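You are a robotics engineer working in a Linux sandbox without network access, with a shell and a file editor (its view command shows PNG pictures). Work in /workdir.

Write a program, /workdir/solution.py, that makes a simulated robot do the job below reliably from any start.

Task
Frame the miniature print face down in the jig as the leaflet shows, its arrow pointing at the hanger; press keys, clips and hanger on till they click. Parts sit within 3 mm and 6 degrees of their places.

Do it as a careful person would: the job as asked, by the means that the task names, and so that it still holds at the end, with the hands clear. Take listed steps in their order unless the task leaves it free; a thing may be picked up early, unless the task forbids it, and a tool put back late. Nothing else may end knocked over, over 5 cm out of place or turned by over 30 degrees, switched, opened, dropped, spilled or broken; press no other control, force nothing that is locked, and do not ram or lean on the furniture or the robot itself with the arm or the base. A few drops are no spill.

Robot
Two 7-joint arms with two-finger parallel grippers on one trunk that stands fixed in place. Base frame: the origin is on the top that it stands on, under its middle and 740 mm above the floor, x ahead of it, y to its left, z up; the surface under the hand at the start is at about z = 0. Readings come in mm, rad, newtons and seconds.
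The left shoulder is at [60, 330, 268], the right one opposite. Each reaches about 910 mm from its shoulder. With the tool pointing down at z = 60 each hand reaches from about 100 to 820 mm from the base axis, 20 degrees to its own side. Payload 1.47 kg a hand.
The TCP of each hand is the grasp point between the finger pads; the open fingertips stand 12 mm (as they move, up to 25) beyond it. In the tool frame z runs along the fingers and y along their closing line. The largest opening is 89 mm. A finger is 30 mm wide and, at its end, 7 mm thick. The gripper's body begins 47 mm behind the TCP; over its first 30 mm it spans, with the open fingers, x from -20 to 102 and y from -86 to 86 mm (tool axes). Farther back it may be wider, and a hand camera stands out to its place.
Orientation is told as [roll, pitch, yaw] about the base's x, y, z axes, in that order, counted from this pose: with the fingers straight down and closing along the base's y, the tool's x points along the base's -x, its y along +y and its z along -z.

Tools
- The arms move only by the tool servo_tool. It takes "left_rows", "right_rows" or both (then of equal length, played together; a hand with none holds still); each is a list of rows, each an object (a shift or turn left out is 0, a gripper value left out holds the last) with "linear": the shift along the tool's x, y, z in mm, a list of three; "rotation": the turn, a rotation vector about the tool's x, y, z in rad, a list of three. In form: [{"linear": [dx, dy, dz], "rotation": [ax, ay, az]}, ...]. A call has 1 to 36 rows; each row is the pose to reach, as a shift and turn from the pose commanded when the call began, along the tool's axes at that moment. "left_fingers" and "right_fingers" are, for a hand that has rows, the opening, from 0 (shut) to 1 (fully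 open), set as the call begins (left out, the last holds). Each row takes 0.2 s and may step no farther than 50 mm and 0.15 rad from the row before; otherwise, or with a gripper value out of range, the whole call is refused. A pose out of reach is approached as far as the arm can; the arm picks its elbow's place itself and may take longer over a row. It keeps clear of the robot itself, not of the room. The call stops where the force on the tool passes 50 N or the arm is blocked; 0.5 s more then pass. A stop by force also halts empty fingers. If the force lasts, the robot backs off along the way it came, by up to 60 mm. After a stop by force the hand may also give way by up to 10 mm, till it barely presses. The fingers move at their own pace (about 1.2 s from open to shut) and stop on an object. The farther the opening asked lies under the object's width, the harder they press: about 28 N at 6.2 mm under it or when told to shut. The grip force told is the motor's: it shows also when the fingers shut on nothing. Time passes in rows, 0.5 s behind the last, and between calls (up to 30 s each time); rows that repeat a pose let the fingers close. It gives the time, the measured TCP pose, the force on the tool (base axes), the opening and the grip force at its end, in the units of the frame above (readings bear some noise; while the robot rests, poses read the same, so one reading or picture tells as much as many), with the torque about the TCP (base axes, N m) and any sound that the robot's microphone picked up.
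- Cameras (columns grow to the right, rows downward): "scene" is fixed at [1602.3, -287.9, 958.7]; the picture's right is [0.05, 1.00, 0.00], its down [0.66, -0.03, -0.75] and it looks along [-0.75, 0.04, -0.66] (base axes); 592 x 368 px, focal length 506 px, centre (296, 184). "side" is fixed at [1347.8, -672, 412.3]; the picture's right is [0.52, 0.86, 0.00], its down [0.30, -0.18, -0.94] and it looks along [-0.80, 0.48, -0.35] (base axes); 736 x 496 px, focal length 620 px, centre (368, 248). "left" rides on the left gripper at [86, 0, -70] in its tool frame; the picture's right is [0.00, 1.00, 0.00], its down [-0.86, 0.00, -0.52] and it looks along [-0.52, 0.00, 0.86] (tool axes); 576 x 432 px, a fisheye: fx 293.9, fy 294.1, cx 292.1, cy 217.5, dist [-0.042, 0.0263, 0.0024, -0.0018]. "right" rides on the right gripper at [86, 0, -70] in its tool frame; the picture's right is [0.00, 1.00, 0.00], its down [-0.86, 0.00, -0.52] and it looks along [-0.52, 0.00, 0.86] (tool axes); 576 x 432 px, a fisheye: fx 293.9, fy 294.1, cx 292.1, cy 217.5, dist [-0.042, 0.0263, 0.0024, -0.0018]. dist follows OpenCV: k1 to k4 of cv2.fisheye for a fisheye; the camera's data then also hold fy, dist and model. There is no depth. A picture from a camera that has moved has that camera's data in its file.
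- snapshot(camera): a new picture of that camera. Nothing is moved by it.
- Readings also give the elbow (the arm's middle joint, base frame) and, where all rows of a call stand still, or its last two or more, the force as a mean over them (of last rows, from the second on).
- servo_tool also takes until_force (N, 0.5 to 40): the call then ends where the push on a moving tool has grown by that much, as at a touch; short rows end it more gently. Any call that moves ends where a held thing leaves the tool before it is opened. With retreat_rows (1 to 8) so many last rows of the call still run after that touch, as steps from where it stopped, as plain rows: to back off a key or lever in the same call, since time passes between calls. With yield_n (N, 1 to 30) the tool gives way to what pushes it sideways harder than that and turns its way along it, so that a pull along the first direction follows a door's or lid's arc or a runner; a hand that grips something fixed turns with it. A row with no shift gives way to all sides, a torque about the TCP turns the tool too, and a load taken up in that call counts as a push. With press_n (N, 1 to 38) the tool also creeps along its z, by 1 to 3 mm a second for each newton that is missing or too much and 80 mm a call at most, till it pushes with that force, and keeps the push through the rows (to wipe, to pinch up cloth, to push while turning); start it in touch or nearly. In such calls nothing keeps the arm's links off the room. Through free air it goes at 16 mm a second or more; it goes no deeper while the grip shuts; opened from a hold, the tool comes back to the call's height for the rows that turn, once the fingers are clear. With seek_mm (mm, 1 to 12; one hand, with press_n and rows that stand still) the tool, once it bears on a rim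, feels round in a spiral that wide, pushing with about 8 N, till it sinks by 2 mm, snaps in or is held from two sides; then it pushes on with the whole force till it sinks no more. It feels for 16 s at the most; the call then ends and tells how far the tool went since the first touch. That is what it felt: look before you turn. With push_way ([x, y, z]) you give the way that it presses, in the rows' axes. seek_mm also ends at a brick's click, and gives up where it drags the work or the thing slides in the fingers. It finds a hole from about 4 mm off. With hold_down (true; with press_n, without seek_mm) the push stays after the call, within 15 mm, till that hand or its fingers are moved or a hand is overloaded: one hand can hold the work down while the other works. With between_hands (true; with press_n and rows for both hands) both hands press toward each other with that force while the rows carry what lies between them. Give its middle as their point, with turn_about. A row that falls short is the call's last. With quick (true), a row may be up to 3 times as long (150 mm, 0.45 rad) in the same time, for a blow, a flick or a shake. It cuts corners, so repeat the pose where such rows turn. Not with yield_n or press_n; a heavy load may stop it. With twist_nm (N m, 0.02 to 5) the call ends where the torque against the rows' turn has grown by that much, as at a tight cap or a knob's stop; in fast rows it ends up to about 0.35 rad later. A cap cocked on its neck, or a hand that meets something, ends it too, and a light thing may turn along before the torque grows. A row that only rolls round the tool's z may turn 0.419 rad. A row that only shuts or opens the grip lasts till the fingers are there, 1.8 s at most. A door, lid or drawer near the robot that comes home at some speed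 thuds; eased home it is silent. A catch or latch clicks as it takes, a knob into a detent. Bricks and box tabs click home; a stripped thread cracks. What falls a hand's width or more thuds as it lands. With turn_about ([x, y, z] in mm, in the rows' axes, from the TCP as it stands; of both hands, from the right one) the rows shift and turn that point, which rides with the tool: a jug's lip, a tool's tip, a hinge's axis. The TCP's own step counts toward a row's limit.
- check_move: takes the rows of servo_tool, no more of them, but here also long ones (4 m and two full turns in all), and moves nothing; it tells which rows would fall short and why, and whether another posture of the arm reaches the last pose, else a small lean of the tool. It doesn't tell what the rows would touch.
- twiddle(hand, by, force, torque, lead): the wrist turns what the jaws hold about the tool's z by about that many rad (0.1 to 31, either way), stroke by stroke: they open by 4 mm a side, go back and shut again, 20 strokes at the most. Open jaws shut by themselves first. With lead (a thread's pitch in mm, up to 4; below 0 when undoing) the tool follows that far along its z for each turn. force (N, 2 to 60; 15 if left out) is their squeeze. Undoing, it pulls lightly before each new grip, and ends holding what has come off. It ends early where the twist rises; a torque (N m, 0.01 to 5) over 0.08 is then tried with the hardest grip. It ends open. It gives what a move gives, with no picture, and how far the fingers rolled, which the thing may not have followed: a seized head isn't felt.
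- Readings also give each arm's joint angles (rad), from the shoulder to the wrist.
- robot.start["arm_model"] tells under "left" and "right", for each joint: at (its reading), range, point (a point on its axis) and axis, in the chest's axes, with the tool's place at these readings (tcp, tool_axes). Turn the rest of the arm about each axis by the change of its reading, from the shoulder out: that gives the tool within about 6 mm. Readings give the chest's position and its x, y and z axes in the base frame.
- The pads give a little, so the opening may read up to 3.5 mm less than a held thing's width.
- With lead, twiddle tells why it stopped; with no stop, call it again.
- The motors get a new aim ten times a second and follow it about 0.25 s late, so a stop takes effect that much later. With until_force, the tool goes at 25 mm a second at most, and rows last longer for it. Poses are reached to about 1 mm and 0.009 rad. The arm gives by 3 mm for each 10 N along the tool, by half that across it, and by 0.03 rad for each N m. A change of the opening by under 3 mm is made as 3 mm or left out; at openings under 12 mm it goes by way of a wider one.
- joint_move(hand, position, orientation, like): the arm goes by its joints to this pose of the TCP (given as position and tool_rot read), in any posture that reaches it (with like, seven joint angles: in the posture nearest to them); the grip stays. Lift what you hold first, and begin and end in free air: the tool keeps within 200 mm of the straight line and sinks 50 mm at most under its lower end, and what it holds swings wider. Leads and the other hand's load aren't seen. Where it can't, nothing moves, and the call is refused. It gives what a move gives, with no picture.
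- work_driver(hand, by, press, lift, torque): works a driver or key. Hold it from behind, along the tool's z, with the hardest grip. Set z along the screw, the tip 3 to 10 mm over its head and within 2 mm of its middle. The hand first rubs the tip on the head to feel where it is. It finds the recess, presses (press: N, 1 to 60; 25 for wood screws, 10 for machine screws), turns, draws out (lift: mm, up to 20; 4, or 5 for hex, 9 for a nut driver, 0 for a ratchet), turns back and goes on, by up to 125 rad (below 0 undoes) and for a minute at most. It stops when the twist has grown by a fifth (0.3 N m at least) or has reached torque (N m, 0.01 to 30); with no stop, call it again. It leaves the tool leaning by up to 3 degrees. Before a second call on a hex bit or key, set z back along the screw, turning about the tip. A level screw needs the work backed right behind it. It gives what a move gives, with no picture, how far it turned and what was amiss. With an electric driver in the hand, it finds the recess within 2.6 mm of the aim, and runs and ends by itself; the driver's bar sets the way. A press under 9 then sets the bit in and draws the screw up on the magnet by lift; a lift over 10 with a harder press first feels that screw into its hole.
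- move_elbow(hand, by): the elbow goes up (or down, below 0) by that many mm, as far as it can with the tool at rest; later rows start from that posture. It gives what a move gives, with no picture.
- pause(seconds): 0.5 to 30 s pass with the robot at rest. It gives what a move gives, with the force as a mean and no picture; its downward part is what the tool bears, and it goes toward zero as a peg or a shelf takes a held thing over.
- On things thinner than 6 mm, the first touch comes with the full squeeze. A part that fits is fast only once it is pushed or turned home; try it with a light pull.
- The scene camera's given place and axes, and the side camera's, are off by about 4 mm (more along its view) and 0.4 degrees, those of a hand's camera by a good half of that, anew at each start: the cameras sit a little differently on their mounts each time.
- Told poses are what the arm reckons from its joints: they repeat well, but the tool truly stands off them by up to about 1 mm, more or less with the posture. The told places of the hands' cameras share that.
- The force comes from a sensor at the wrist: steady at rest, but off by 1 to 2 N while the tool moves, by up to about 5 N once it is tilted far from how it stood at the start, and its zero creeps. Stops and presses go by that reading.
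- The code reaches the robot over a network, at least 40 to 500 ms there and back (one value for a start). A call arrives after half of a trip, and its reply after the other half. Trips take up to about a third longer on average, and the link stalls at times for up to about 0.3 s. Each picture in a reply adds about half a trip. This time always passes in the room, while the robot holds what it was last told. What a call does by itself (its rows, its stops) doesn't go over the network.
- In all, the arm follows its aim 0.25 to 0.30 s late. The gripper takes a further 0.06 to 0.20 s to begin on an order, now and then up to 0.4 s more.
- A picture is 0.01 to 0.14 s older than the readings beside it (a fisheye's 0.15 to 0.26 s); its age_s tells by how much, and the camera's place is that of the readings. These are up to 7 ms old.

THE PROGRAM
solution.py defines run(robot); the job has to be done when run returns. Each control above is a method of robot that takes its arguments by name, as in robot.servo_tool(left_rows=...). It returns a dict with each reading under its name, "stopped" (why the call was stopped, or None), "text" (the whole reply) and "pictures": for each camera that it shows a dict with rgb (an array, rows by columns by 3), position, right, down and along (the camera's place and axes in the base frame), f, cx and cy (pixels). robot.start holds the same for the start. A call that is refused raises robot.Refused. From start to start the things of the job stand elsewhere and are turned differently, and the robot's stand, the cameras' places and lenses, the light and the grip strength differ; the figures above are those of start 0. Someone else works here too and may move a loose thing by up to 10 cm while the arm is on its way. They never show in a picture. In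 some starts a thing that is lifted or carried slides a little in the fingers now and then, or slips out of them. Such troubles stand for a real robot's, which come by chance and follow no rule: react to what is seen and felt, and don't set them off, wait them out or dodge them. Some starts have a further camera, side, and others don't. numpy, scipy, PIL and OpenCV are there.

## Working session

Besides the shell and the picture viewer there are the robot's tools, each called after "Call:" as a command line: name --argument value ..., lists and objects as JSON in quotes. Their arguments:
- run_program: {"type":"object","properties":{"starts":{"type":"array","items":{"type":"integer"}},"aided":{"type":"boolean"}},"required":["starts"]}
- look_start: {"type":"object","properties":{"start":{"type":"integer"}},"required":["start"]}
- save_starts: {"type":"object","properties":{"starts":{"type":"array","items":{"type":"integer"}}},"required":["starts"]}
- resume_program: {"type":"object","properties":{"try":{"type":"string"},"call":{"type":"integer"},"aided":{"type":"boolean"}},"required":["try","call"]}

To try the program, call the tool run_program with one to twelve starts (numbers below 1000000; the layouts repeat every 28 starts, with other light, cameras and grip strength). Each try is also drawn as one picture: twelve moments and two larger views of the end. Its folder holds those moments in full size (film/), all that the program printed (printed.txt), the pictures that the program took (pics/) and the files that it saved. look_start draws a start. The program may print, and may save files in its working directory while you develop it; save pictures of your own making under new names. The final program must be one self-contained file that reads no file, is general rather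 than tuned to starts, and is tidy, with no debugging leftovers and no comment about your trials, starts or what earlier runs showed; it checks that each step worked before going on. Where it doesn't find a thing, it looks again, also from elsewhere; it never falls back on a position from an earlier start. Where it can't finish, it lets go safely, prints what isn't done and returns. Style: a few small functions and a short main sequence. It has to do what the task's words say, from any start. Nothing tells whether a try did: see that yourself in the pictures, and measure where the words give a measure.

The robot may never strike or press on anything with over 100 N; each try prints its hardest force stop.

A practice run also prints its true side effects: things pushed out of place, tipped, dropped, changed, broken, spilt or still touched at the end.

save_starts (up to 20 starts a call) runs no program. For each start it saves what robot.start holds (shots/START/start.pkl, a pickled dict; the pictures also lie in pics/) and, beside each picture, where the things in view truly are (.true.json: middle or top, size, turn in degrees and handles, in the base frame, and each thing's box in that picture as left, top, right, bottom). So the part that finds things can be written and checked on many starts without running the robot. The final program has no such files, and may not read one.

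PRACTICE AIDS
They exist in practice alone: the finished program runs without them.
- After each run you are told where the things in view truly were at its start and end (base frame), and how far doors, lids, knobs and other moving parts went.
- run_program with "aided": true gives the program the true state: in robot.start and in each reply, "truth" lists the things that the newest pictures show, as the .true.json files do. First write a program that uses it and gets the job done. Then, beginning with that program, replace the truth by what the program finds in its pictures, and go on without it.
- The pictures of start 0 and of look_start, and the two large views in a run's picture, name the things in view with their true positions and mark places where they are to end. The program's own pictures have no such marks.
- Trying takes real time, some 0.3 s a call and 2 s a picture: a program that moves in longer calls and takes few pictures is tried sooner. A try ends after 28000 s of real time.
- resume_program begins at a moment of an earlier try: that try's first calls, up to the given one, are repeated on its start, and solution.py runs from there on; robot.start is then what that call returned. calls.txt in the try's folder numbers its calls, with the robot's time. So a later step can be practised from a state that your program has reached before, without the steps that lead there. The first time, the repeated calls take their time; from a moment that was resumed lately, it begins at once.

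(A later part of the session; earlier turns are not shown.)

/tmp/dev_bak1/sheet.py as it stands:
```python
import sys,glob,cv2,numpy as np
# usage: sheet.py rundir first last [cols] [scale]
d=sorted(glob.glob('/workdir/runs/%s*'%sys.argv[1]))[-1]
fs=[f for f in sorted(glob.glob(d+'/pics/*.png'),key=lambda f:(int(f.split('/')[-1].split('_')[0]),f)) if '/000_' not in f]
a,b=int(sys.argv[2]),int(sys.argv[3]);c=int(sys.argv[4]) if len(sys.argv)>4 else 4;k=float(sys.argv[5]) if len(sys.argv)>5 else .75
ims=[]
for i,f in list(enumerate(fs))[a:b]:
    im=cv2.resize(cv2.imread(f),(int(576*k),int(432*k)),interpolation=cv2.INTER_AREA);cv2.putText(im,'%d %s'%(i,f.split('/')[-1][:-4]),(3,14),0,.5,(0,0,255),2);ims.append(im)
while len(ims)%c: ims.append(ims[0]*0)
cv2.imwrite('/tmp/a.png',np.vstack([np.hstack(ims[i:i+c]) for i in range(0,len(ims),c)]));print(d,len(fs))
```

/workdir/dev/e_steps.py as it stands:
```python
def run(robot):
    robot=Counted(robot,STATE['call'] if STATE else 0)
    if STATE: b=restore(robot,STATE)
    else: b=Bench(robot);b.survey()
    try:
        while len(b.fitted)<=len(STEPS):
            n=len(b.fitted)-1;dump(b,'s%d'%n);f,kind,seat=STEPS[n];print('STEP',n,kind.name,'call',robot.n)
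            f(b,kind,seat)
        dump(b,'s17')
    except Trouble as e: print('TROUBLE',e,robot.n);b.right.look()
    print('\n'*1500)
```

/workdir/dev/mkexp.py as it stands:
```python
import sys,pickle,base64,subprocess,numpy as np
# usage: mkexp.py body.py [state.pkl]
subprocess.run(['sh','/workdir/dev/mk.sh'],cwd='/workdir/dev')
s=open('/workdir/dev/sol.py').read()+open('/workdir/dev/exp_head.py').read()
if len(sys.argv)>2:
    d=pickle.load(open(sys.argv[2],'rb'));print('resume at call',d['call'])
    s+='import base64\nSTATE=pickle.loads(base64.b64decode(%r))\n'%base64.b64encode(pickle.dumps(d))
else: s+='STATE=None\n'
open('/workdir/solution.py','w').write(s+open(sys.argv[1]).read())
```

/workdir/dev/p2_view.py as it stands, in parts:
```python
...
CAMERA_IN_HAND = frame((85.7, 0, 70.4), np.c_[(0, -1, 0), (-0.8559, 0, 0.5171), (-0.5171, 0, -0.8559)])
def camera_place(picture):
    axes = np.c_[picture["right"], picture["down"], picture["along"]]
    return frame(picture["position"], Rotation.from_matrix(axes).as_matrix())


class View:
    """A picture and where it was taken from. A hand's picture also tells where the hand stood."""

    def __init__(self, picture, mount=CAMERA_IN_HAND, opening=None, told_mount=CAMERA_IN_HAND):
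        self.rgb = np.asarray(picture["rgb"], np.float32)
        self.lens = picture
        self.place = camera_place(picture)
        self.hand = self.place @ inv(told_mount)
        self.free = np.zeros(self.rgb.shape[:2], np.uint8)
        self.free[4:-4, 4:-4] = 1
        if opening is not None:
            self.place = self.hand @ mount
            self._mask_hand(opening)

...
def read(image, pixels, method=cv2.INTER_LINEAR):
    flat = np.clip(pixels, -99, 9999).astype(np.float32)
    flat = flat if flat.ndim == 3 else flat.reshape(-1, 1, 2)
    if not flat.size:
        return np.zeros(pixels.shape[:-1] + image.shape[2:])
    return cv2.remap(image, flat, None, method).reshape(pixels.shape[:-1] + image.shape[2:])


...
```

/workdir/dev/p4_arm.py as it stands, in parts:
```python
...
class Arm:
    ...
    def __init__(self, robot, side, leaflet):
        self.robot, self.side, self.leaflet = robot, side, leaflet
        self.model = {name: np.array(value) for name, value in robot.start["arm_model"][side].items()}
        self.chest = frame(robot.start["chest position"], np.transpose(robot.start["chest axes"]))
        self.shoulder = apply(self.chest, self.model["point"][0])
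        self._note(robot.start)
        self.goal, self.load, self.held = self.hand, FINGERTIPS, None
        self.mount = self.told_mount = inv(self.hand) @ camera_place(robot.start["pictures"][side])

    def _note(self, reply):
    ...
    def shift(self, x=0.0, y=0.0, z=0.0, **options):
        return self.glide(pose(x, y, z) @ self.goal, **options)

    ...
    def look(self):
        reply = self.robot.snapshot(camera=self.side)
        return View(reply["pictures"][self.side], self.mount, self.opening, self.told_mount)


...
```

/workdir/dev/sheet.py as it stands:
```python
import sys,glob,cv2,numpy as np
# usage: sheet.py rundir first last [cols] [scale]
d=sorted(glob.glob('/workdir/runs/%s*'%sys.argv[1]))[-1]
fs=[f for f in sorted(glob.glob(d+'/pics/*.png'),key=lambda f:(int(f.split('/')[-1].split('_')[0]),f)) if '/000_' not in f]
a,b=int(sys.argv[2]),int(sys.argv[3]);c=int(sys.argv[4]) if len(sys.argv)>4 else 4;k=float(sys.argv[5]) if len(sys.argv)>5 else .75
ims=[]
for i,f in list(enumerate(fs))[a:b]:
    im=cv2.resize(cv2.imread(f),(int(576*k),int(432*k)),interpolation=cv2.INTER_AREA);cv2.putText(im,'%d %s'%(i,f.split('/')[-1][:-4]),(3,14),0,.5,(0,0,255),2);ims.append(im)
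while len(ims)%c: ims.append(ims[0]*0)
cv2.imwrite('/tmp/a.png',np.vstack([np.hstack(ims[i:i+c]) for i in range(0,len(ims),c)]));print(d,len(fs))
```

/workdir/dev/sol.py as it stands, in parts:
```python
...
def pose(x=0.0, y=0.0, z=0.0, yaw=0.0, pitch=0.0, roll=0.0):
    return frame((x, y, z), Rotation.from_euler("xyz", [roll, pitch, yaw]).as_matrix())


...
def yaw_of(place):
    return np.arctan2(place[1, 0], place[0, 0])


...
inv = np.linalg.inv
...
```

Call:
resume_program --try "015_start13" --call 45

```text
start 13: the program ran to its end; ended at 100 s after 21 calls; force stops 0; side effects: framing rail3 is still touched; picture: runs/017_start13/film.png
truly, at the start (base frame, mm): short frame rail middle [728.0, -562.0, 21.0], turned -15.0 degrees; long frame rail middle [846.0, -448.0, 21.0], turned -140.0 degrees; short frame rail middle [252.0, -49.0, 21.0], turned 85.0 degrees; long frame rail middle [405.0, -55.0, 21.0], turned 135.0 degrees; clear pane middle [580.0, -424.0, 18.0], turned 135.0 degrees; window mat middle [647.0, -491.0, 18.0], turned 135.0 degrees; miniature print middle [368.0, -213.0, 22.0], turned 135.0 degrees; backing board middle [392.0, -224.0, 23.0], turned 130.0 degrees; butterfly key middle [818.0, -324.0, 16.0], turned 97.0 degrees; butterfly key middle [752.0, -326.0, 16.0], turned 74.0 degrees; butterfly key middle [389.0, 120.0, 16.0], turned 80.0 degrees; butterfly key middle [577.0, -109.0, 16.0], turned 88.0 degrees; brass clip middle [634.0, -312.0, 15.0], turned 41.0 degrees; brass clip middle [808.0, -371.0, 15.0], turned 29.0 degrees; brass clip middle [313.0, -133.0, 15.0], turned -134.0 degrees; brass clip middle [523.0, -1.0, 15.0], turned -77.0 degrees
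truly, at the end (base frame, mm): short frame rail middle [728.0, -562.0, 21.0], turned -15.0 degrees; long frame rail middle [846.0, -448.0, 21.0], turned -140.0 degrees; short frame rail middle [252.0, -49.0, 21.0], turned 85.0 degrees; long frame rail middle [559.0, -293.0, 58.0], turned 45.0 degrees; clear pane middle [580.0, -424.0, 18.0], turned 135.0 degrees; window mat middle [647.0, -491.0, 18.0], turned 135.0 degrees; miniature print middle [368.0, -213.0, 22.0], turned 135.0 degrees; backing board middle [392.0, -224.0, 23.0], turned 130.0 degrees; butterfly key middle [818.0, -324.0, 16.0], turned 97.0 degrees; butterfly key middle [752.0, -326.0, 16.0], turned 74.0 degrees; butterfly key middle [389.0, 120.0, 16.0], turned 80.0 degrees; butterfly key middle [577.0, -109.0, 16.0], turned 88.0 degrees; brass clip middle [634.0, -312.0, 15.0], turned 41.0 degrees; brass clip middle [808.0, -371.0, 15.0], turned 29.0 degrees; brass clip middle [313.0, -133.0, 15.0], turned -134.0 degrees; brass clip middle [523.0, -1.0, 15.0], turned -77.0 degrees
[-1.16 -0.4  -0.67  0.03 -0.06 -0.02] [-0.09  2.42  2.73 -0.07 -0.09 -0.15]
     glide [-0.25  0.34 -0.09  0.11  0.    0.03] None
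     glide [-0.25  0.34 -0.09  0.11  0.    0.03] None
     look [-1.05  0.19  0.05 -0.1   0.01 -0.05]
  pick long rail support 0.91 [-0.58  0.01  0.06 -0.  ] cost 0.0 tilt 0.0 width 30 twist 0.021
     glide [-0.17  0.41  0.04  0.11  0.    0.13] None
     glide [-0.03 -0.16 -0.36  0.11  0.    0.13] None
     glide [-0.03 -0.3  -0.06  0.   -0.    0.13] None
  grip 30.0 27.1 [ 0.23  0.19 -0.06] twist 0.026
     glide [ 0.04  0.34  0.44  0.   -0.    0.13] None
     glide [ 0.11 -0.3   0.06  0.   -0.    0.13] None
     glide [-0.34  0.26  0.06  0.11 -0.11  0.23] None
     look [-2.36 -1.63  0.04 -0.06 -0.02 -0.03]
  line 0.80/260 0.90/201 inhand [ 1.14  1.05  0.19 -0.   -0.13  0.03] base [-0.07 -0.48  0.21  0.1 ] miss [-1.47  0.18  0.08  0.05 -0.27  0.14]
     glide [-0.35 -0.4  -0.06 -0.12  0.15  0.05] None
     glide [-0.05  0.58  0.14 -0.    0.15  0.17] None
     look [-2.18 -1.49  0.05 -0.11  0.06 -0.03]
  line 0.82/260 0.87/199 inhand [ 1.18  1.04  0.22 -0.   -0.15  0.05] base [-0.04 -0.37  0.28  0.06] miss [-2.32 -1.1   0.16 -0.11  0.2   0.2 ]
     glide [-0.66  0.27  0.29 -0.06  0.14  0.11] None
     glide [ 0.18  0.39 -0.2  -0.    0.14  0.22] None
     look [-2.27 -1.54  0.28 -0.1   0.08 -0.03]
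  line 0.80/260 0.89/200 inhand [ 1.21  1.05  0.26 -0.   -0.18  0.05] base [-0.06 -0.24  0.31  0.03] miss [-2.14 -1.32  0.09 -0.1   0.19  0.22]
     glide [-0.05 -0.    0.8  -0.    0.11  0.07] None
     glide [-0.19 -0.14 -0.2  -0.    0.22  0.24] None
     look [-2.08 -1.38  0.1  -0.08 -0.02 -0.07]
  line 0.80/260 0.89/198 inhand [ 1.18  1.04  0.21 -0.   -0.14  0.05] base [-0.01 -0.34  0.33  0.07] miss [-2.49 -1.5  -0.15 -0.08  0.24  0.15]
```

```bash
cd /workdir/runs; cat 017*/printed.txt | head -50
```

```text
[-1.16 -0.4  -0.67  0.03 -0.06 -0.02] [-0.09  2.42  2.73 -0.07 -0.09 -0.15]
     glide [-0.25  0.34 -0.09  0.11  0.    0.03] None
     glide [-0.25  0.34 -0.09  0.11  0.    0.03] None
     look [-1.05  0.19  0.05 -0.1   0.01 -0.05]
  pick long rail support 0.91 [-0.58  0.01  0.06 -0.  ] cost 0.0 tilt 0.0 width 30 twist 0.021
     glide [-0.17  0.41  0.04  0.11  0.    0.13] None
     glide [-0.03 -0.16 -0.36  0.11  0.    0.13] None
     glide [-0.03 -0.3  -0.06  0.   -0.    0.13] None
  grip 30.0 27.1 [ 0.23  0.19 -0.06] twist 0.026
     glide [ 0.04  0.34  0.44  0.   -0.    0.13] None
     glide [ 0.11 -0.3   0.06  0.   -0.    0.13] None
     glide [-0.34  0.26  0.06  0.11 -0.11  0.23] None
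     look [-2.36 -1.63  0.04 -0.06 -0.02 -0.03]
  line 0.80/260 0.90/201 inhand [ 1.14  1.05  0.19 -0.   -0.13  0.03] base [-0.07 -0.48  0.21  0.1 ] miss [-1.47  0.18  0.08  0.05 -0.27  0.14]
     glide [-0.35 -0.4  -0.06 -0.12  0.15  0.05] None
     glide [-0.05  0.58  0.14 -0.    0.15  0.17] None
     look [-2.18 -1.49  0.05 -0.11  0.06 -0.03]
  line 0.82/260 0.87/199 inhand [ 1.18  1.04  0.22 -0.   -0.15  0.05] base [-0.04 -0.37  0.28  0.06] miss [-2.32 -1.1   0.16 -0.11  0.2   0.2 ]
     glide [-0.66  0.27  0.29 -0.06  0.14  0.11] None
     glide [ 0.18  0.39 -0.2  -0.    0.14  0.22] None
     look [-2.27 -1.54  0.28 -0.1   0.08 -0.03]
  line 0.80/260 0.89/200 inhand [ 1.21  1.05  0.26 -0.   -0.18  0.05] base [-0.06 -0.24  0.31  0.03] miss [-2.14 -1.32  0.09 -0.1   0.19  0.22]
     glide [-0.05 -0.    0.8  -0.    0.11  0.07] None
     glide [-0.19 -0.14 -0.2  -0.    0.22  0.24] None
     look [-2.08 -1.38  0.1  -0.08 -0.02 -0.07]
  line 0.80/260 0.89/198 inhand [ 1.18  1.04  0.21 -0.   -0.14  0.05] base [-0.01 -0.34  0.33  0.07] miss [-2.49 -1.5  -0.15 -0.08  0.24  0.15]
```

```bash
cd /workdir/dev; python3 - <<'EOF'
import re
s=open('p2_view.py').read()
s=s.replace("opening=None, told_mount=CAMERA_IN_HAND):","opening=None, offset=(0, 0, 0)):")
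s=s.replace("self.hand = self.place @ inv(told_mount)","self.hand = inv(pose(*offset)) @ self.place @ inv(CAMERA_IN_HAND)")
open('p2_view.py','w').write(s)
s=open('p4_arm.py').read()
s=s.replace("""        self.mount = self.told_mount = inv(self.hand) @ camera_place(robot.start["pictures"][side])
""","""        self.mount, self.offsets = CAMERA_IN_HAND, []
""")
s=s.replace("""        reply = self.robot.snapshot(camera=self.side)
        return View(reply["pictures"][self.side], self.mount, self.opening, self.told_mount)
""","""        \"\"\"A picture. The camera's told place is steadier than the hand's, but stands off it by a fixed shift.\"\"\"
        picture = self.robot.snapshot(camera=self.side)["pictures"][self.side]
        self.offsets.append((camera_place(picture) @ inv(CAMERA_IN_HAND) - self.hand)[:3, 3])
        print('     off', self.offsets[-1], yaw_of(self.hand))
        return View(picture, self.mount, self.opening, np.mean(self.offsets, 0))
""")
open('p4_arm.py','w').write(s)
EOF
python3 mkexp.py e_steps.py
```

```text
(no output)
```

Call:
run_program --starts '[24,13]'

```text
start 24: the program ran to its end; ended at 519 s after 338 calls; force stops 0; side effects: framing print is still touched; picture: runs/018_start24/film.png
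truly, at the start (base frame, mm): short frame rail middle [698.0, -557.0, 21.0], turned -135.0 degrees; long frame rail middle [737.0, -387.0, 21.0], turned 135.0 degrees; short frame rail middle [208.0, -70.0, 21.0], turned -124.0 degrees; long frame rail middle [405.0, -55.0, 21.0], turned 135.0 degrees; clear pane middle [580.0, -424.0, 18.0], turned 135.0 degrees; window mat middle [647.0, -491.0, 18.0], turned 135.0 degrees; miniature print middle [368.0, -212.0, 18.0], turned 135.0 degrees; backing board middle [301.0, -145.0, 23.0], turned 135.0 degrees; butterfly key middle [836.0, -383.0, 16.0], turned -41.0 degrees; butterfly key middle [844.0, -325.0, 16.0], turned -21.0 degrees; butterfly key middle [690.0, -201.0, 16.0], turned 58.0 degrees; butterfly key middle [629.0, -150.0, 16.0], turned 121.0 degrees; brass clip middle [535.0, -101.0, 15.0], turned 70.0 degrees; brass clip middle [878.0, -396.0, 15.0], turned -88.0 degrees; brass clip middle [583.0, -116.0, 15.0], turned -94.0 degrees; brass clip middle [304.0, -32.0, 15.0], turned 12.0 degrees
truly, at the end (base frame, mm): short frame rail middle [583.0, -210.0, 35.0], turned 135.0 degrees; long frame rail middle [502.0, -233.0, 35.0], turned -135.0 degrees; short frame rail middle [479.0, -313.0, 35.0], turned -45.0 degrees; long frame rail middle [560.0, -290.0, 35.0], turned 45.0 degrees; clear pane middle [531.0, -261.0, 28.0], turned -46.0 degrees; window mat middle [531.0, -261.0, 30.0], turned -45.0 degrees; miniature print middle [363.0, -207.0, 20.0], turned 137.0 degrees; backing board middle [301.0, -145.0, 23.0], turned 135.0 degrees; butterfly key middle [615.0, -238.0, 34.0], turned -135.0 degrees; butterfly key middle [447.0, -284.0, 34.0], turned -135.0 degrees; butterfly key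 middle [508.0, -345.0, 34.0], turned -45.0 degrees; butterfly key middle [554.0, -178.0, 34.0], turned -45.0 degrees; brass clip middle [535.0, -101.0, 15.0], turned 70.0 degrees; brass clip middle [878.0, -396.0, 15.0], turned -88.0 degrees; brass clip middle [583.0, -116.0, 15.0], turned -94.0 degrees; brass clip middle [304.0, -32.0, 15.0], turned 12.0 degrees
5 -0.05  0.3   0.    0.11 -0.04] base [ 0.68  0.03  0.81 -0.13] miss [ 0.87  0.21 -0.57  0.07  0.05  0.27]
     off [ 0.72 -0.87  0.25] -2.3635926535897935
  line 0.87/403 0.69/493 inhand [ 0.11 -0.05  0.32 -0.    0.13 -0.06] base [ 0.8  -0.01  0.84  0.03] miss [ 0.23 -0.44  0.26  0.11  0.1  -0.12]
     off [ 0.68 -0.6   0.28] -2.359592653589793
  line 0.84/403 0.69/493 inhand [ 0.16 -0.05  0.34 -0.    0.16 -0.08] base [0.84 0.05 0.77 0.04] miss [-0.07 -0.03  0.37  0.07  0.15  0.05]
  lower 0 0 0.29999999999999716 [-0.9  0.4  0.8]
     off [ 0.56 -0.8   0.37] -2.359592653589793
     off [ 0.84 -1.01  0.55] -2.3595926535897935
  result mat 0.84/440 [ 0.08  0.36 -1.84 -0.03 -0.14 -0.29]
STEP 10 print call 330
     off [-0.28 -0.56 -0.15] 0.7785926535897929
  pick print support 0.90 [-1.21  0.37 -1.21  0.  ] cost 0.0 tilt 0.0 width 55 twist -0.024
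  grip 53.3 0.0 [-0.43 -0.16  0.31] twist -0.023
TROUBLE the print is not in the fingers 337
     off [ 0.74 -1.01  0.55] -2.3595926535897935

start 13: the program ran to its end; ended at 142 s after 79 calls; force stops 0; side effects: none; picture: runs/018_start13/film.png
truly, at the start (base frame, mm): short frame rail middle [728.0, -562.0, 21.0], turned -15.0 degrees; long frame rail middle [846.0, -448.0, 21.0], turned -140.0 degrees; short frame rail middle [252.0, -49.0, 21.0], turned 85.0 degrees; long frame rail middle [405.0, -55.0, 21.0], turned 135.0 degrees; clear pane middle [580.0, -424.0, 18.0], turned 135.0 degrees; window mat middle [647.0, -491.0, 18.0], turned 135.0 degrees; miniature print middle [368.0, -213.0, 22.0], turned 135.0 degrees; backing board middle [392.0, -224.0, 23.0], turned 130.0 degrees; butterfly key middle [818.0, -324.0, 16.0], turned 97.0 degrees; butterfly key middle [752.0, -326.0, 16.0], turned 74.0 degrees; butterfly key middle [389.0, 120.0, 16.0], turned 80.0 degrees; butterfly key middle [577.0, -109.0, 16.0], turned 88.0 degrees; brass clip middle [634.0, -312.0, 15.0], turned 41.0 degrees; brass clip middle [808.0, -371.0, 15.0], turned 29.0 degrees; brass clip middle [313.0, -133.0, 15.0], turned -134.0 degrees; brass clip middle [523.0, -1.0, 15.0], turned -77.0 degrees
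truly, at the end (base frame, mm): short frame rail middle [728.0, -562.0, 21.0], turned -15.0 degrees; long frame rail middle [849.0, -450.0, 21.0], turned -139.0 degrees; short frame rail middle [252.0, -49.0, 21.0], turned 85.0 degrees; long frame rail middle [558.0, -289.0, 35.0], turned 45.0 degrees; clear pane middle [580.0, -424.0, 18.0], turned 135.0 degrees; window mat middle [647.0, -491.0, 18.0], turned 135.0 degrees; miniature print middle [368.0, -213.0, 22.0], turned 135.0 degrees; backing board middle [392.0, -224.0, 23.0], turned 130.0 degrees; butterfly key middle [818.0, -324.0, 16.0], turned 97.0 degrees; butterfly key middle [752.0, -326.0, 16.0], turned 74.0 degrees; butterfly key middle [389.0, 120.0, 16.0], turned 80.0 degrees; butterfly key middle [577.0, -109.0, 16.0], turned 88.0 degrees; brass clip middle [634.0, -312.0, 15.0], turned 41.0 degrees; brass clip middle [808.0, -371.0, 15.0], turned 29.0 degrees; brass clip middle [313.0, -133.0, 15.0], turned -134.0 degrees; brass clip middle [523.0, -1.0, 15.0], turned -77.0 degrees
-0.  ] cost 0.0 tilt 0.0 width 30 twist 0.127
  grip 30.0 27.2 [0.06 0.01 0.06] twist 0.03
     off [-0.71 -1.29  0.58] 0.7835926535897929
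  line 0.78/261 0.88/196 inhand [-0.01 -0.2   0.65 -0.   -0.16  0.09] base [ 0.   -0.58  0.38  0.05] miss [-0.51  0.52  0.45  0.04 -0.11 -0.04]
     off [-0.95 -1.15  0.39] 0.7855926535897932
  line 0.81/261 0.87/193 inhand [-0.01 -0.21  0.61 -0.   -0.13  0.09] base [-0.37 -0.27  0.29  0.07] miss [ 0.2   0.15  0.01  0.02 -0.07 -0.03]
  lower 0 0.2 6.263236901963936 [-0.2 -0.2 -0.5]
  lower 0 1.5 0.36326033578809813 [0.1 0.1 0.4]
     off [-0.9  -1.37  0.46] 0.7855926535897934
  result long rail 0.97/341 [-0.72  1.15  0.39 -0.71 -0.08 -0.03]
STEP 1 long rail call 70
     off [-0.94 -1.    0.51] -0.4925926535897935
  pick long rail support 0.96 [ 0.06 -0.57 -0.   -0.  ] cost 7.0 tilt 0.9 width 4 twist -0.85
  grip 0.0 23.4 [-0.22 -0.22 -0.53] twist -0.784
TROUBLE the long rail is not in the fingers 78
     off [-0.87 -1.04  0.61] -0.4925926535897935
```

```bash
cd /workdir/runs; grep -v '^$' 018_start24/printed.txt | grep -v '   off' | cut -c1-190; python3 - <<'EOF'
import re,numpy as np
for s in (24,13):
    rows=[]
    for l in open('/workdir/runs/018_start%d/printed.txt'%s):
        if '   off' in l: rows.append([float(x) for x in re.findall(r'-?\d+\.\d*(?:e-?\d+)?',l)])
    r=np.array(rows);c,sn=np.cos(r[:,3]),np.sin(r[:,3]);o=np.ones(len(r));z=0*o
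    A=np.vstack([np.c_[o,z,c,-sn],np.c_[z,o,sn,c]]);b=np.r_[r[:,0],r[:,1]];x=np.linalg.lstsq(A,b,rcond=None)[0]
    print(s,len(r),x,np.std(A@x-b),r[:,2].mean(),r[:,2].std())
EOF
```

```text
survey long :0.64 long :0.61 short:0.50 short:0.44 backi:0.51 mat:0.78 print:0.54 pane:0.53 clip:0.62 clip:0.60 clip:0.41 clip:0.38 key:0.58 key:0.53 key:0.52 key:0.52
STEP 0 long rail call 45
  pick long rail support 0.93 [-0.34  0.76  0.14 -0.  ] cost 0.0 tilt 0.0 width 30 twist 0.094
  grip 29.9 16.3 [-0.05 -0.48 -0.07] twist 0.026
  line 0.82/257 0.86/224 inhand [-0.06 -0.12  0.34 -0.    0.    0.07] base [-0.24 -0.22  0.04  0.05] miss [-0.42 -0.13 -0.02  0.08  0.01  0.2 ]
  line 0.82/257 0.87/224 inhand [-0.06 -0.12  0.34 -0.    0.01  0.06] base [-0.19 -0.25 -0.01  0.07] miss [-0.43 -0.23 -0.23  0.1   0.03  0.16]
  line 0.82/257 0.89/224 inhand [-0.06 -0.11  0.34 -0.    0.02  0.06] base [-0.14 -0.31 -0.03  0.08] miss [-0.65  0.03  0.11  0.11  0.06  0.12]
  line 0.84/257 0.87/224 inhand [-0.06 -0.12  0.32 -0.    0.02  0.05] base [-0.23 -0.35  0.03  0.1 ] miss [-0.75  0.43 -0.33  0.13  0.07  0.08]
  lower 0 0.2 0.4603397458555989 [-0.7  0.2  0.4]
  result long rail 0.94/340 [-0.21 -0.56  0.32 -0.73  0.05  0.03]
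STEP 1 long rail call 74
  pick long rail support 0.93 [-0.44  0.19  0.17 -0.  ] cost 0.0 tilt 0.0 width 30 twist 0.005
  grip 29.9 18.8 [ 0.01 -0.16  0.58] twist 0.01
  line 0.80/256 0.74/531 inhand [ 0.2  -0.1   0.33 -0.    0.02 -0.01] base [ 0.44 -0.26  0.59 -0.03] miss [1.09 0.04 0.12 0.09 0.09 0.08]
  line 0.82/256 0.79/534 inhand [ 0.2  -0.09  0.34 -0.    0.04 -0.02] base [ 0.08  0.1   0.92 -0.02] miss [-0.18  0.23 -0.12  0.09  0.09  0.03]
  lower 0 0.2 -0.3561387342296456 [-0.6  0.1  0.7]
  result long rail 0.97/340 [-0.4   0.07  0.17 -0.76  0.2  -0.07]
STEP 2 short rail call 97
  pick short rail support 0.90 [ 0.03  0.51  0.25 -0.  ] cost 0.0 tilt 0.0 width 30 twist -0.026
  grip 29.9 16.6 [-0.09  0.   -0.36] twist -0.033
  line 0.85/166 0.81/753 inhand [ 0.22 -0.13  0.33  0.   -0.1  -0.46] base [ 0.05 -0.58  0.02  0.  ] miss [ 0.73 -0.42  0.24 -0.04  0.03 -0.41]
  line 0.85/166 0.82/759 inhand [ 0.21 -0.13  0.32  0.   -0.1  -0.46] base [ 0.06 -0.39 -0.07 -0.02] miss [-0.38  0.09  0.34 -0.03  0.04  0.09]
  lower 0 0.2 7.447227167286542 [-0.1 -0.1 -0.3]
  lower 0 1.5 7.347464474674375 [ 0.   1.5 -0.9]
  lower 1.2 0.8 0.8472555534107968 [-0.4 -0.2 -0.1]
  result short rail 0.73/194 [-0.39  1.04  0.55 -0.26  0.11 -0.01]
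STEP 3 short rail call 124
  pick short rail support 0.80 [ 0.37 -0.03  0.13 -0.  ] cost 0.0 tilt 0.0 width 30 twist -0.476
  grip 29.9 16.3 [-0.02 -0.33  0.2 ] twist -0.524
  line 0.89/166 0.66/939 inhand [ 0.47 -0.13  0.69  0.   -0.16 -0.18] base [-0.36  0.12  0.12  0.07] miss [ 0.49  0.44  0.79  0.15 -0.18 -0.1 ]
  line 0.88/166 0.68/939 inhand [ 0.48 -0.14  0.69  0.   -0.18 -0.17] base [-0.45  0.1   0.24  0.11] miss [ 0.17  0.25 -0.19  0.14 -0.18  0.08]
  lower 0 0.2 0.660587948792223 [-0.2  0.1  0.3]
  result short rail 0.74/198 [-0.08 -0.35  0.52 -0.35  0.02  0.11]
STEP 4 key call 147
  pick key support 0.87 [-0.13  0.24  0.06  0.  ] cost 0.0 tilt 0.0 width 11 twist -0.002
  grip 12.0 18.0 [-0.7   0.46  0.26] twist 0.009
  line 0.82/44 0.67/706 inhand [ 1.88 -0.03 -0.08 -0.   -0.31 -0.1 ] base [-1.55  0.05  0.68  0.09] miss [ 2.98  0.47 -0.62  0.02 -0.48  0.03]
  line 0.78/47 0.72/768 inhand [ 0.79 -0.02 -1.04  0.    0.11 -0.11] base [-1.26  0.11  0.92  0.07] miss [-1.41  0.08 -1.08  0.05  0.43  0.06]
  line 0.72/49 0.72/757 inhand [ 0.86 -0.04 -0.98  0.   -0.01 -0.23] base [-1.22  0.05  1.19  0.09] miss [ 0.03 -0.02  0.06  0.01 -0.19 -0.06]
  down 6.812499999999993 [0.45 0.36]
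  seek 0.012499999999995737 [-0.08 -0.3 ] stopped in row 6 (right hand): it sank and bears again, or is held from two sides; the commanded pose is now the measured one
  top [ 0.82  0.54 -0.69]
   !! ['heard: snap']
  press 12 [ 554.5 -177.6   65.5] [-5.8 -1.2 12.8]
  result key 0.46/112 [ 1.5   0.76  0.27 -0.02  0.56  1.51]
STEP 5 key call 175
  pick key support 0.84 [ 0.15  0.31 -0.01  0.01] cost 0.0 tilt 0.0 width 11 twist 0.031
  grip 12.0 17.3 [ 0.01 -0.07  0.15] twist 0.035
  line 0.77/46 0.80/841 inhand [-0.41 -0.05 -0.27  0.    0.27  0.06] base [-0.67 -0.19  0.26  0.04] miss [-0.32  0.7  -0.71  0.21  0.15 -0.  ]
  line 0.76/48 0.80/846 inhand [-0.33 -0.09 -0.22  0.    0.27  0.13] base [-0.63 -0.4   0.44  0.07] miss [-0.01 -0.29  0.02  0.2   0.13  0.04]
  down 0.11250000000000426 [0.08 0.01]
  top [ 0.08 -0.04  0.06]
   !! ['heard: snap']
  press 12 [ 508.6 -346.4   65.4] [-5.6  0.1 12.4]
  result key 0.52/112 [ 0.7   0.22  0.14  0.15  0.36 -1.57]
STEP 6 key call 199
  pick key support 0.88 [ 0.44 -0.09  0.07 -0.  ] cost 0.9 tilt 0.3 width 11 twist 0.002
  grip 12.0 19.0 [ 0.06 -0.31 -0.22] twist 0.003
  put down [  31. -135.] 0.0734227631360298
  pick key support 0.81 [-0.52 -0.29  0.04 -0.01] cost 0.0 tilt 0.0 width 11 twist -0.51
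  grip 12.0 20.4 [-0.28 -0.09 -0.13] twist -0.476
  line 0.63/47 0.75/728 inhand [-0.37 -0.07 -0.26  0.   -0.25 -0.06] base [-0.61 -0.48  0.2  -0.07] miss [ 0.74 -0.22 -0.32 -0.01 -0.19  0.09]
  line 0.61/47 0.76/753 inhand [-0.38 -0.12 -0.29  0.   -0.23  0.04] base [-0.39 -0.3   0.27 -0.1 ] miss [-0.2   0.05  0.37 -0.02 -0.17  0.2 ]
  down 0.11250000000000426 [-0.03 -0.08]
  top [0.67 0.26 0.43]
   !! ['heard: snap']
  press 12 [ 615.9 -239.5   65.6] [-5.4 -0.7 12.1]
  result key 0.52/112 [ 0.88  0.   -0.12 -0.22 -0.22  1.02]
STEP 7 key call 238
  pick key support 0.87 [ 0.09 -0.56  0.06 -0.01] cost 1.7 tilt 0.5 width 11 twist -0.014
  grip 12.0 17.6 [ 0.42 -0.23 -0.34] twist 0.005
  put down [  46. -120.] 0.1762752644950254
  pick key support 0.82 [-0.53  0.88 -0.02 -0.  ] cost 0.0 tilt 0.0 width 11 twist -0.035
  grip 12.0 20.9 [-0.18  0.01 -0.16] twist -0.04
  line 0.67/48 0.70/799 inhand [-0.48 -0.11 -0.19  0.    0.06 -0.03] base [-0.03 -0.71  0.63 -0.2 ] miss [-0.14  0.72 -0.31  0.    0.06  0.13]
  line 0.71/48 0.71/817 inhand [-0.52 -0.09 -0.25 -0.    0.04 -0.02] base [ 0.04 -0.37  0.38 -0.22] miss [-0.58 -0.32 -0.02  0.03  0.04  0.15]
  line 0.64/48 0.71/818 inhand [-0.56 -0.12 -0.25  0.    0.12  0.03] base [ 0.03 -0.45  0.4  -0.23] miss [-0.28 -0.22  0.16 -0.01  0.11  0.25]
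  down 5.212499999999999 [-0.3  -0.47]
  seek 0.012499999999995737 [-0.33  0.  ] stopped in row 6 (right hand): it sank and bears again, or is held from two sides; the commanded pose is now the measured one
  top [0.31 0.39 0.2 ]
   !! ['heard: snap']
  press 12 [ 448.  -284.5   65.4] [-4.1 -0.6 11.6]
  result key 0.47/112 [ 0.58  0.22  0.22 -0.27  0.33  3.19]
STEP 8 pane call 281
  pick pane support 0.87 [-0.82 -0.51  0.04 -0.  ] cost 0.0 tilt 0.0 width 55 twist 0.005
  grip 54.9 18.4 [-0.12 -0.6   0.43] twist 0.005
  line 0.96/164 0.71/426 inhand [-0.11 -0.18  0.25 -0.    0.55  0.18] base [ 0.86  0.24  0.96 -0.11] miss [ 0.85 -0.38 -1.2  -0.03  0.88  0.58]
  line 0.94/164 0.75/450 inhand [-0.12 -0.16  0.08 -0.    0.7   0.14] base [ 0.81  0.17  0.95 -0.04] miss [-0.07 -0.22 -0.12 -0.    0.37  0.01]
  lower 0 0 0.4000000000000057 [-1.1  0.   0.9]
  result pane 1.00/170 [ 0.07  0.28 -2.3   0.07 -0.38 -0.5 ]
STEP 9 mat call 304
  pick mat support 0.96 [-0.47 -0.63 -0.18 -0.  ] cost 0.0 tilt 0.0 width 55 twist 0.017
  grip 54.9 17.6 [0.27 0.05 0.53] twist 0.017
  line 0.87/403 0.65/473 inhand [ 0.05 -0.05  0.3   0.    0.11 -0.04] base [ 0.68  0.03  0.81 -0.13] miss [ 0.87  0.21 -0.57  0.07  0.05  0.27]
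  line 0.87/403 0.69/493 inhand [ 0.11 -0.05  0.32 -0.    0.13 -0.06] base [ 0.8  -0.01  0.84  0.03] miss [ 0.23 -0.44  0.26  0.11  0.1  -0.12]
  line 0.84/403 0.69/493 inhand [ 0.16 -0.05  0.34 -0.    0.16 -0.08] base [0.84 0.05 0.77 0.04] miss [-0.07 -0.03  0.37  0.07  0.15  0.05]
  lower 0 0 0.29999999999999716 [-0.9  0.4  0.8]
  result mat 0.84/440 [ 0.08  0.36 -1.84 -0.03 -0.14 -0.29]
STEP 10 print call 330
  pick print support 0.90 [-1.21  0.37 -1.21  0.  ] cost 0.0 tilt 0.0 width 55 twist -0.024
  grip 53.3 0.0 [-0.43 -0.16  0.31] twist -0.023
TROUBLE the print is not in the fingers 337
24 65 [ 0.67854694 -0.82197106 -0.05545967 -0.01049697] 0.18451478398823487 0.26476923076923076 0.17762629476436187
13 20 [-0.89367494 -1.25654411  0.01528317  0.07625234] 0.11703150741985119 0.45199999999999996 0.10361467077590894
```

```bash
cd /workdir; python3 dev/sheet.py 018_start24 54 66 4 0.85
```

```text
/workdir/runs/018_start24 65
```

View /tmp/a.png

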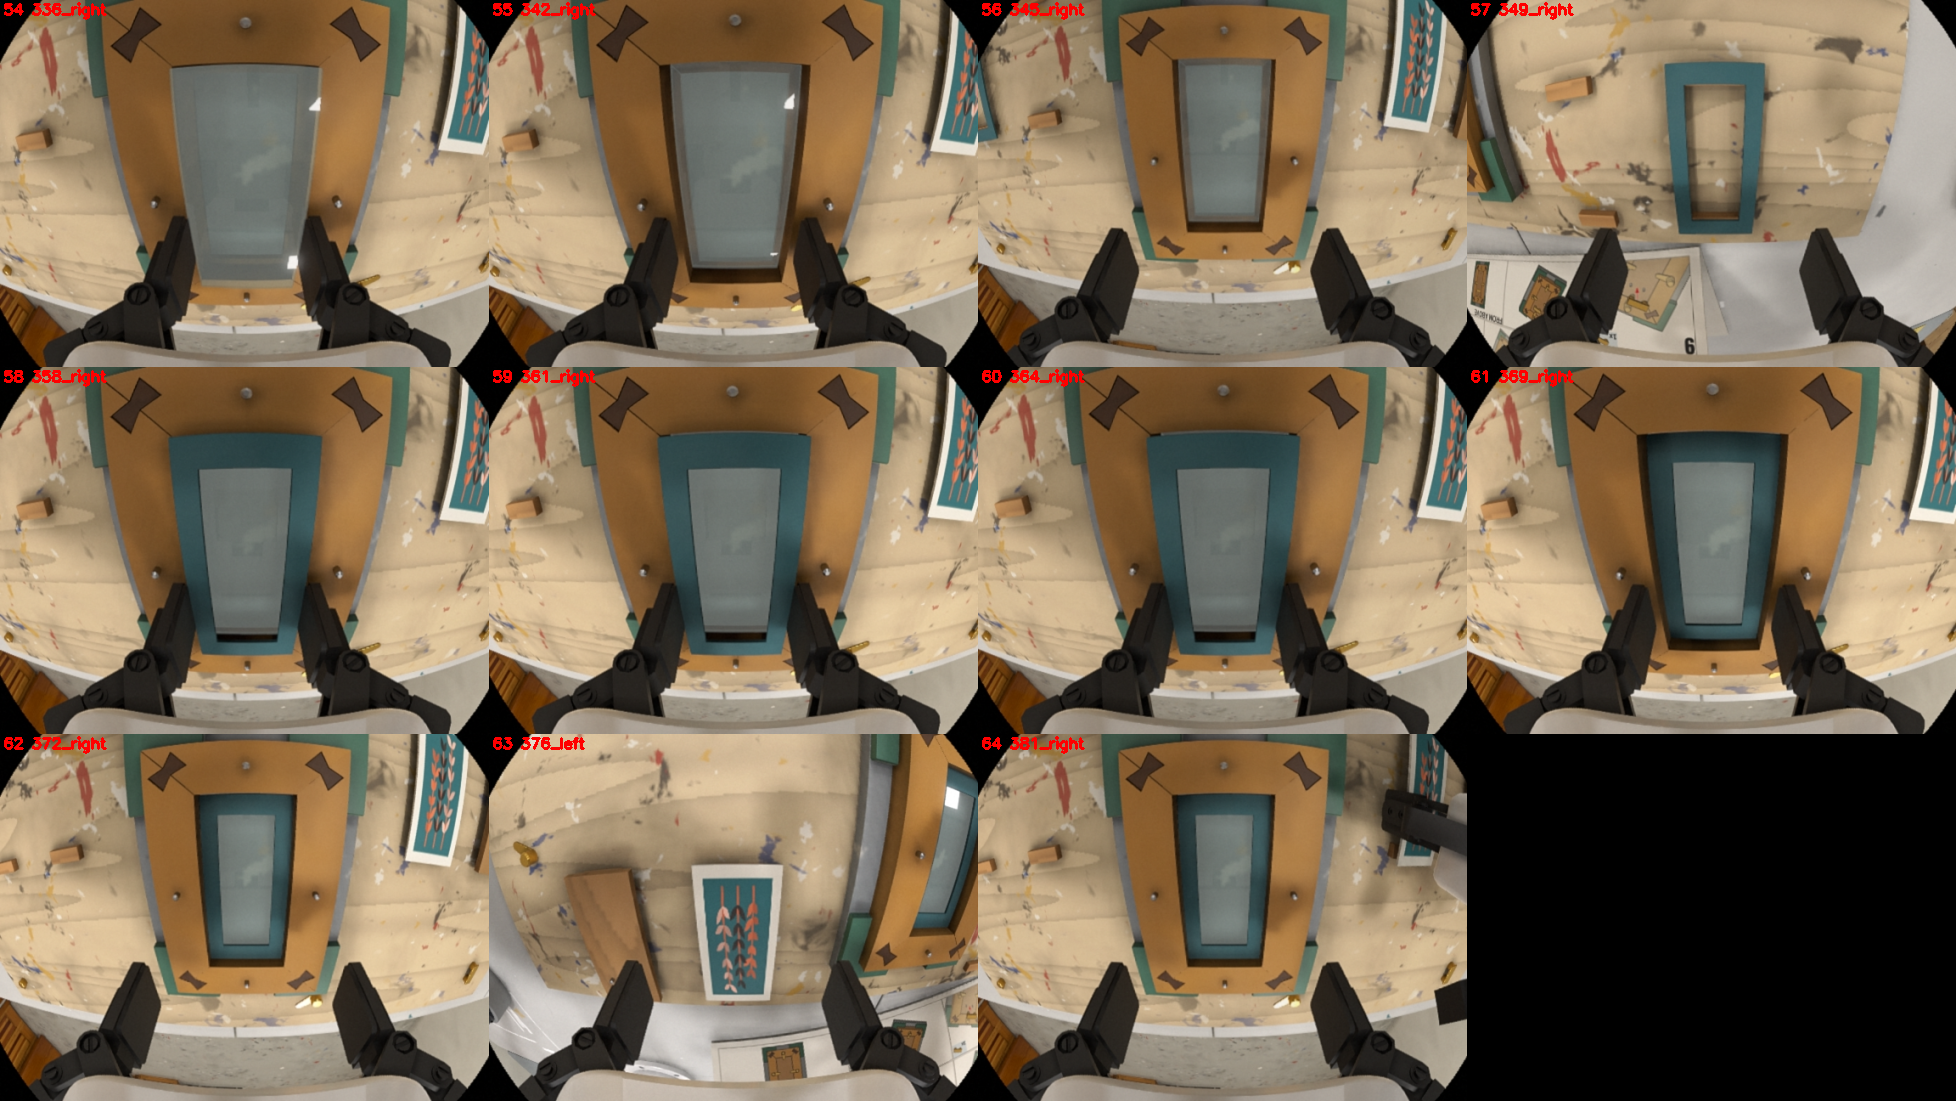

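```bash
cd /workdir; python3 - <<'EOF'
import cv2,numpy as np
a=cv2.imread('runs/018_start24/pics/376_left.png');b=cv2.imread('runs/018_start24/pics/381_right.png')
a=cv2.resize(a[120:360,60:400],None,fx=3,fy=3,interpolation=cv2.INTER_CUBIC);b=cv2.resize(b[0:240,400:576],None,fx=3,fy=3,interpolation=cv2.INTER_CUBIC)
cv2.imwrite('/tmp/a.png',np.hstack([a,b]))
EOF
ls runs/018_start24/film; tail -12 runs/018_start24/calls.txt
```

```text
00_0s.png
01_24s.png
02_48s.png
03_86s.png
04_112s.png
05_140s.png
06_177s.png
07_223s.png
08_282s.png
09_349s.png
10_437s.png
11_519s.png
327 501.2 s snapshot
328 502.5 s servo_tool
329 504.8 s servo_tool
330 504.9 s snapshot
331 510.0 s joint_move
332 511.3 s servo_tool
333 512.6 s servo_tool
334 512.7 s snapshot
335 514.5 s servo_tool
336 516.4 s servo_tool
337 518.5 s servo_tool
338 518.6 s snapshot
```

View /tmp/a.png

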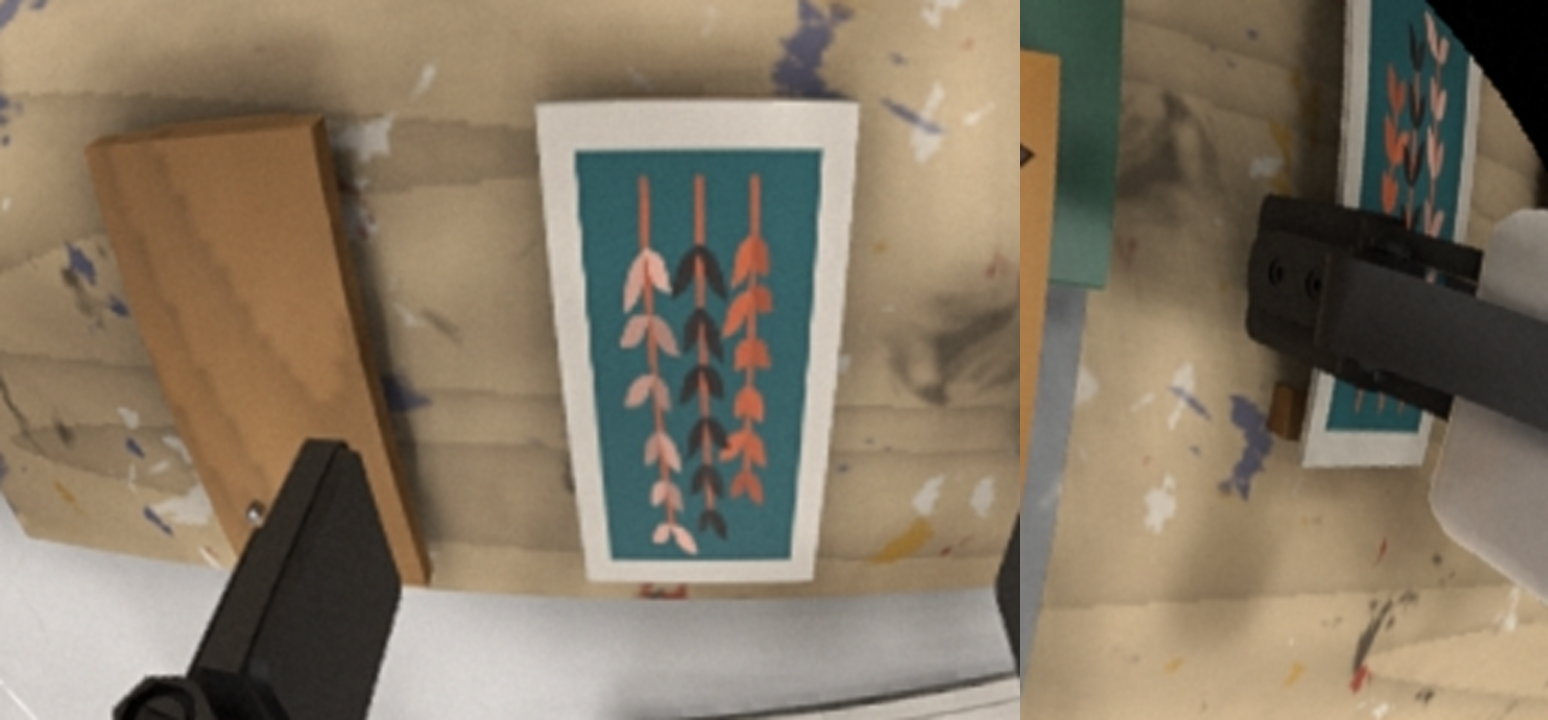

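View /workdir/runs/018_start24/film.png

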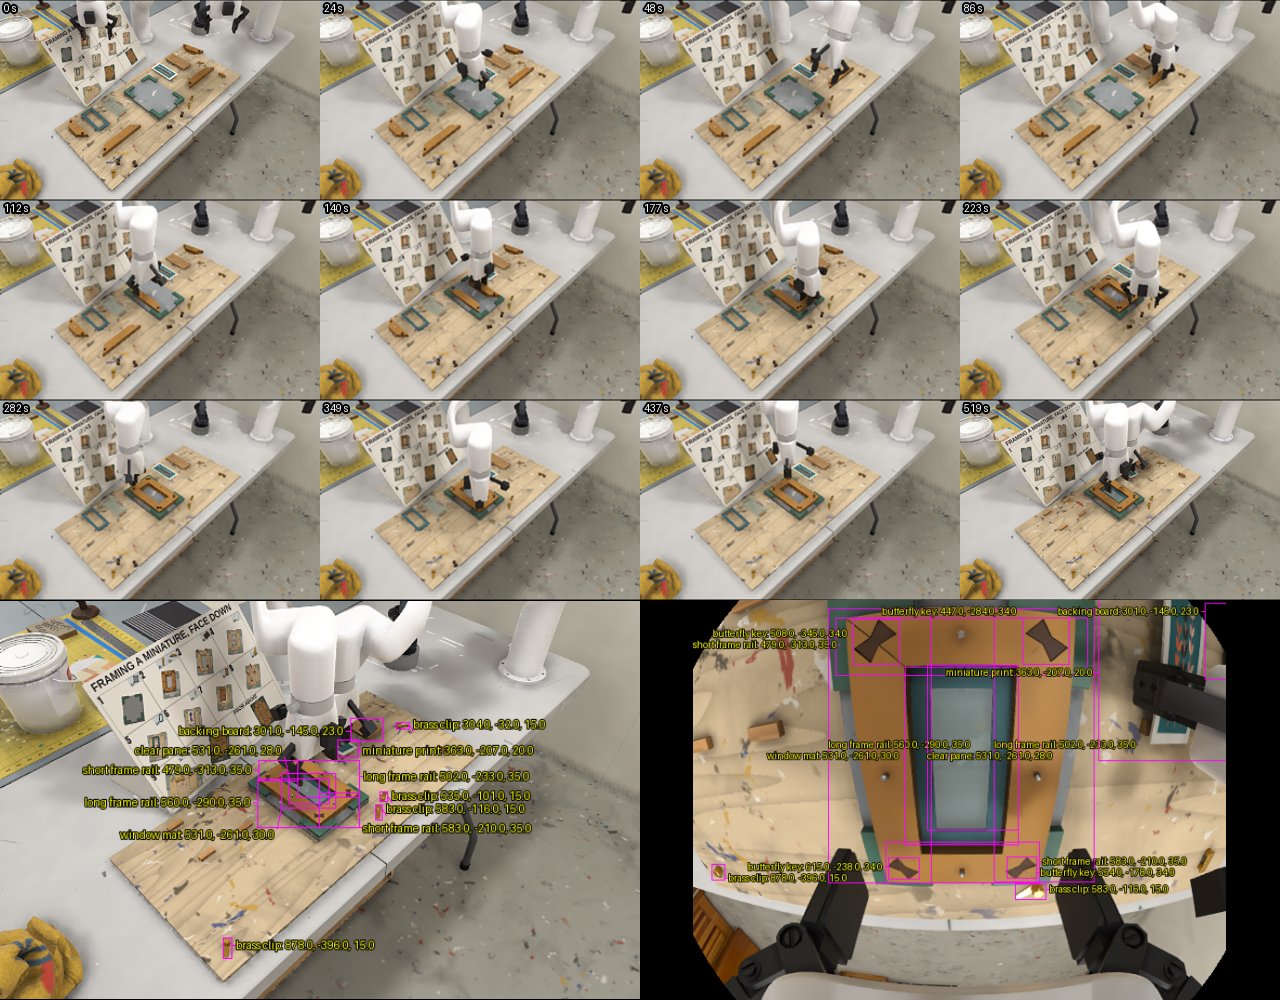

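```bash
cd /workdir; python3 dev/sheet.py 018_start13 18 20 2 1.6
```

```text
/workdir/runs/018_start13 20
```

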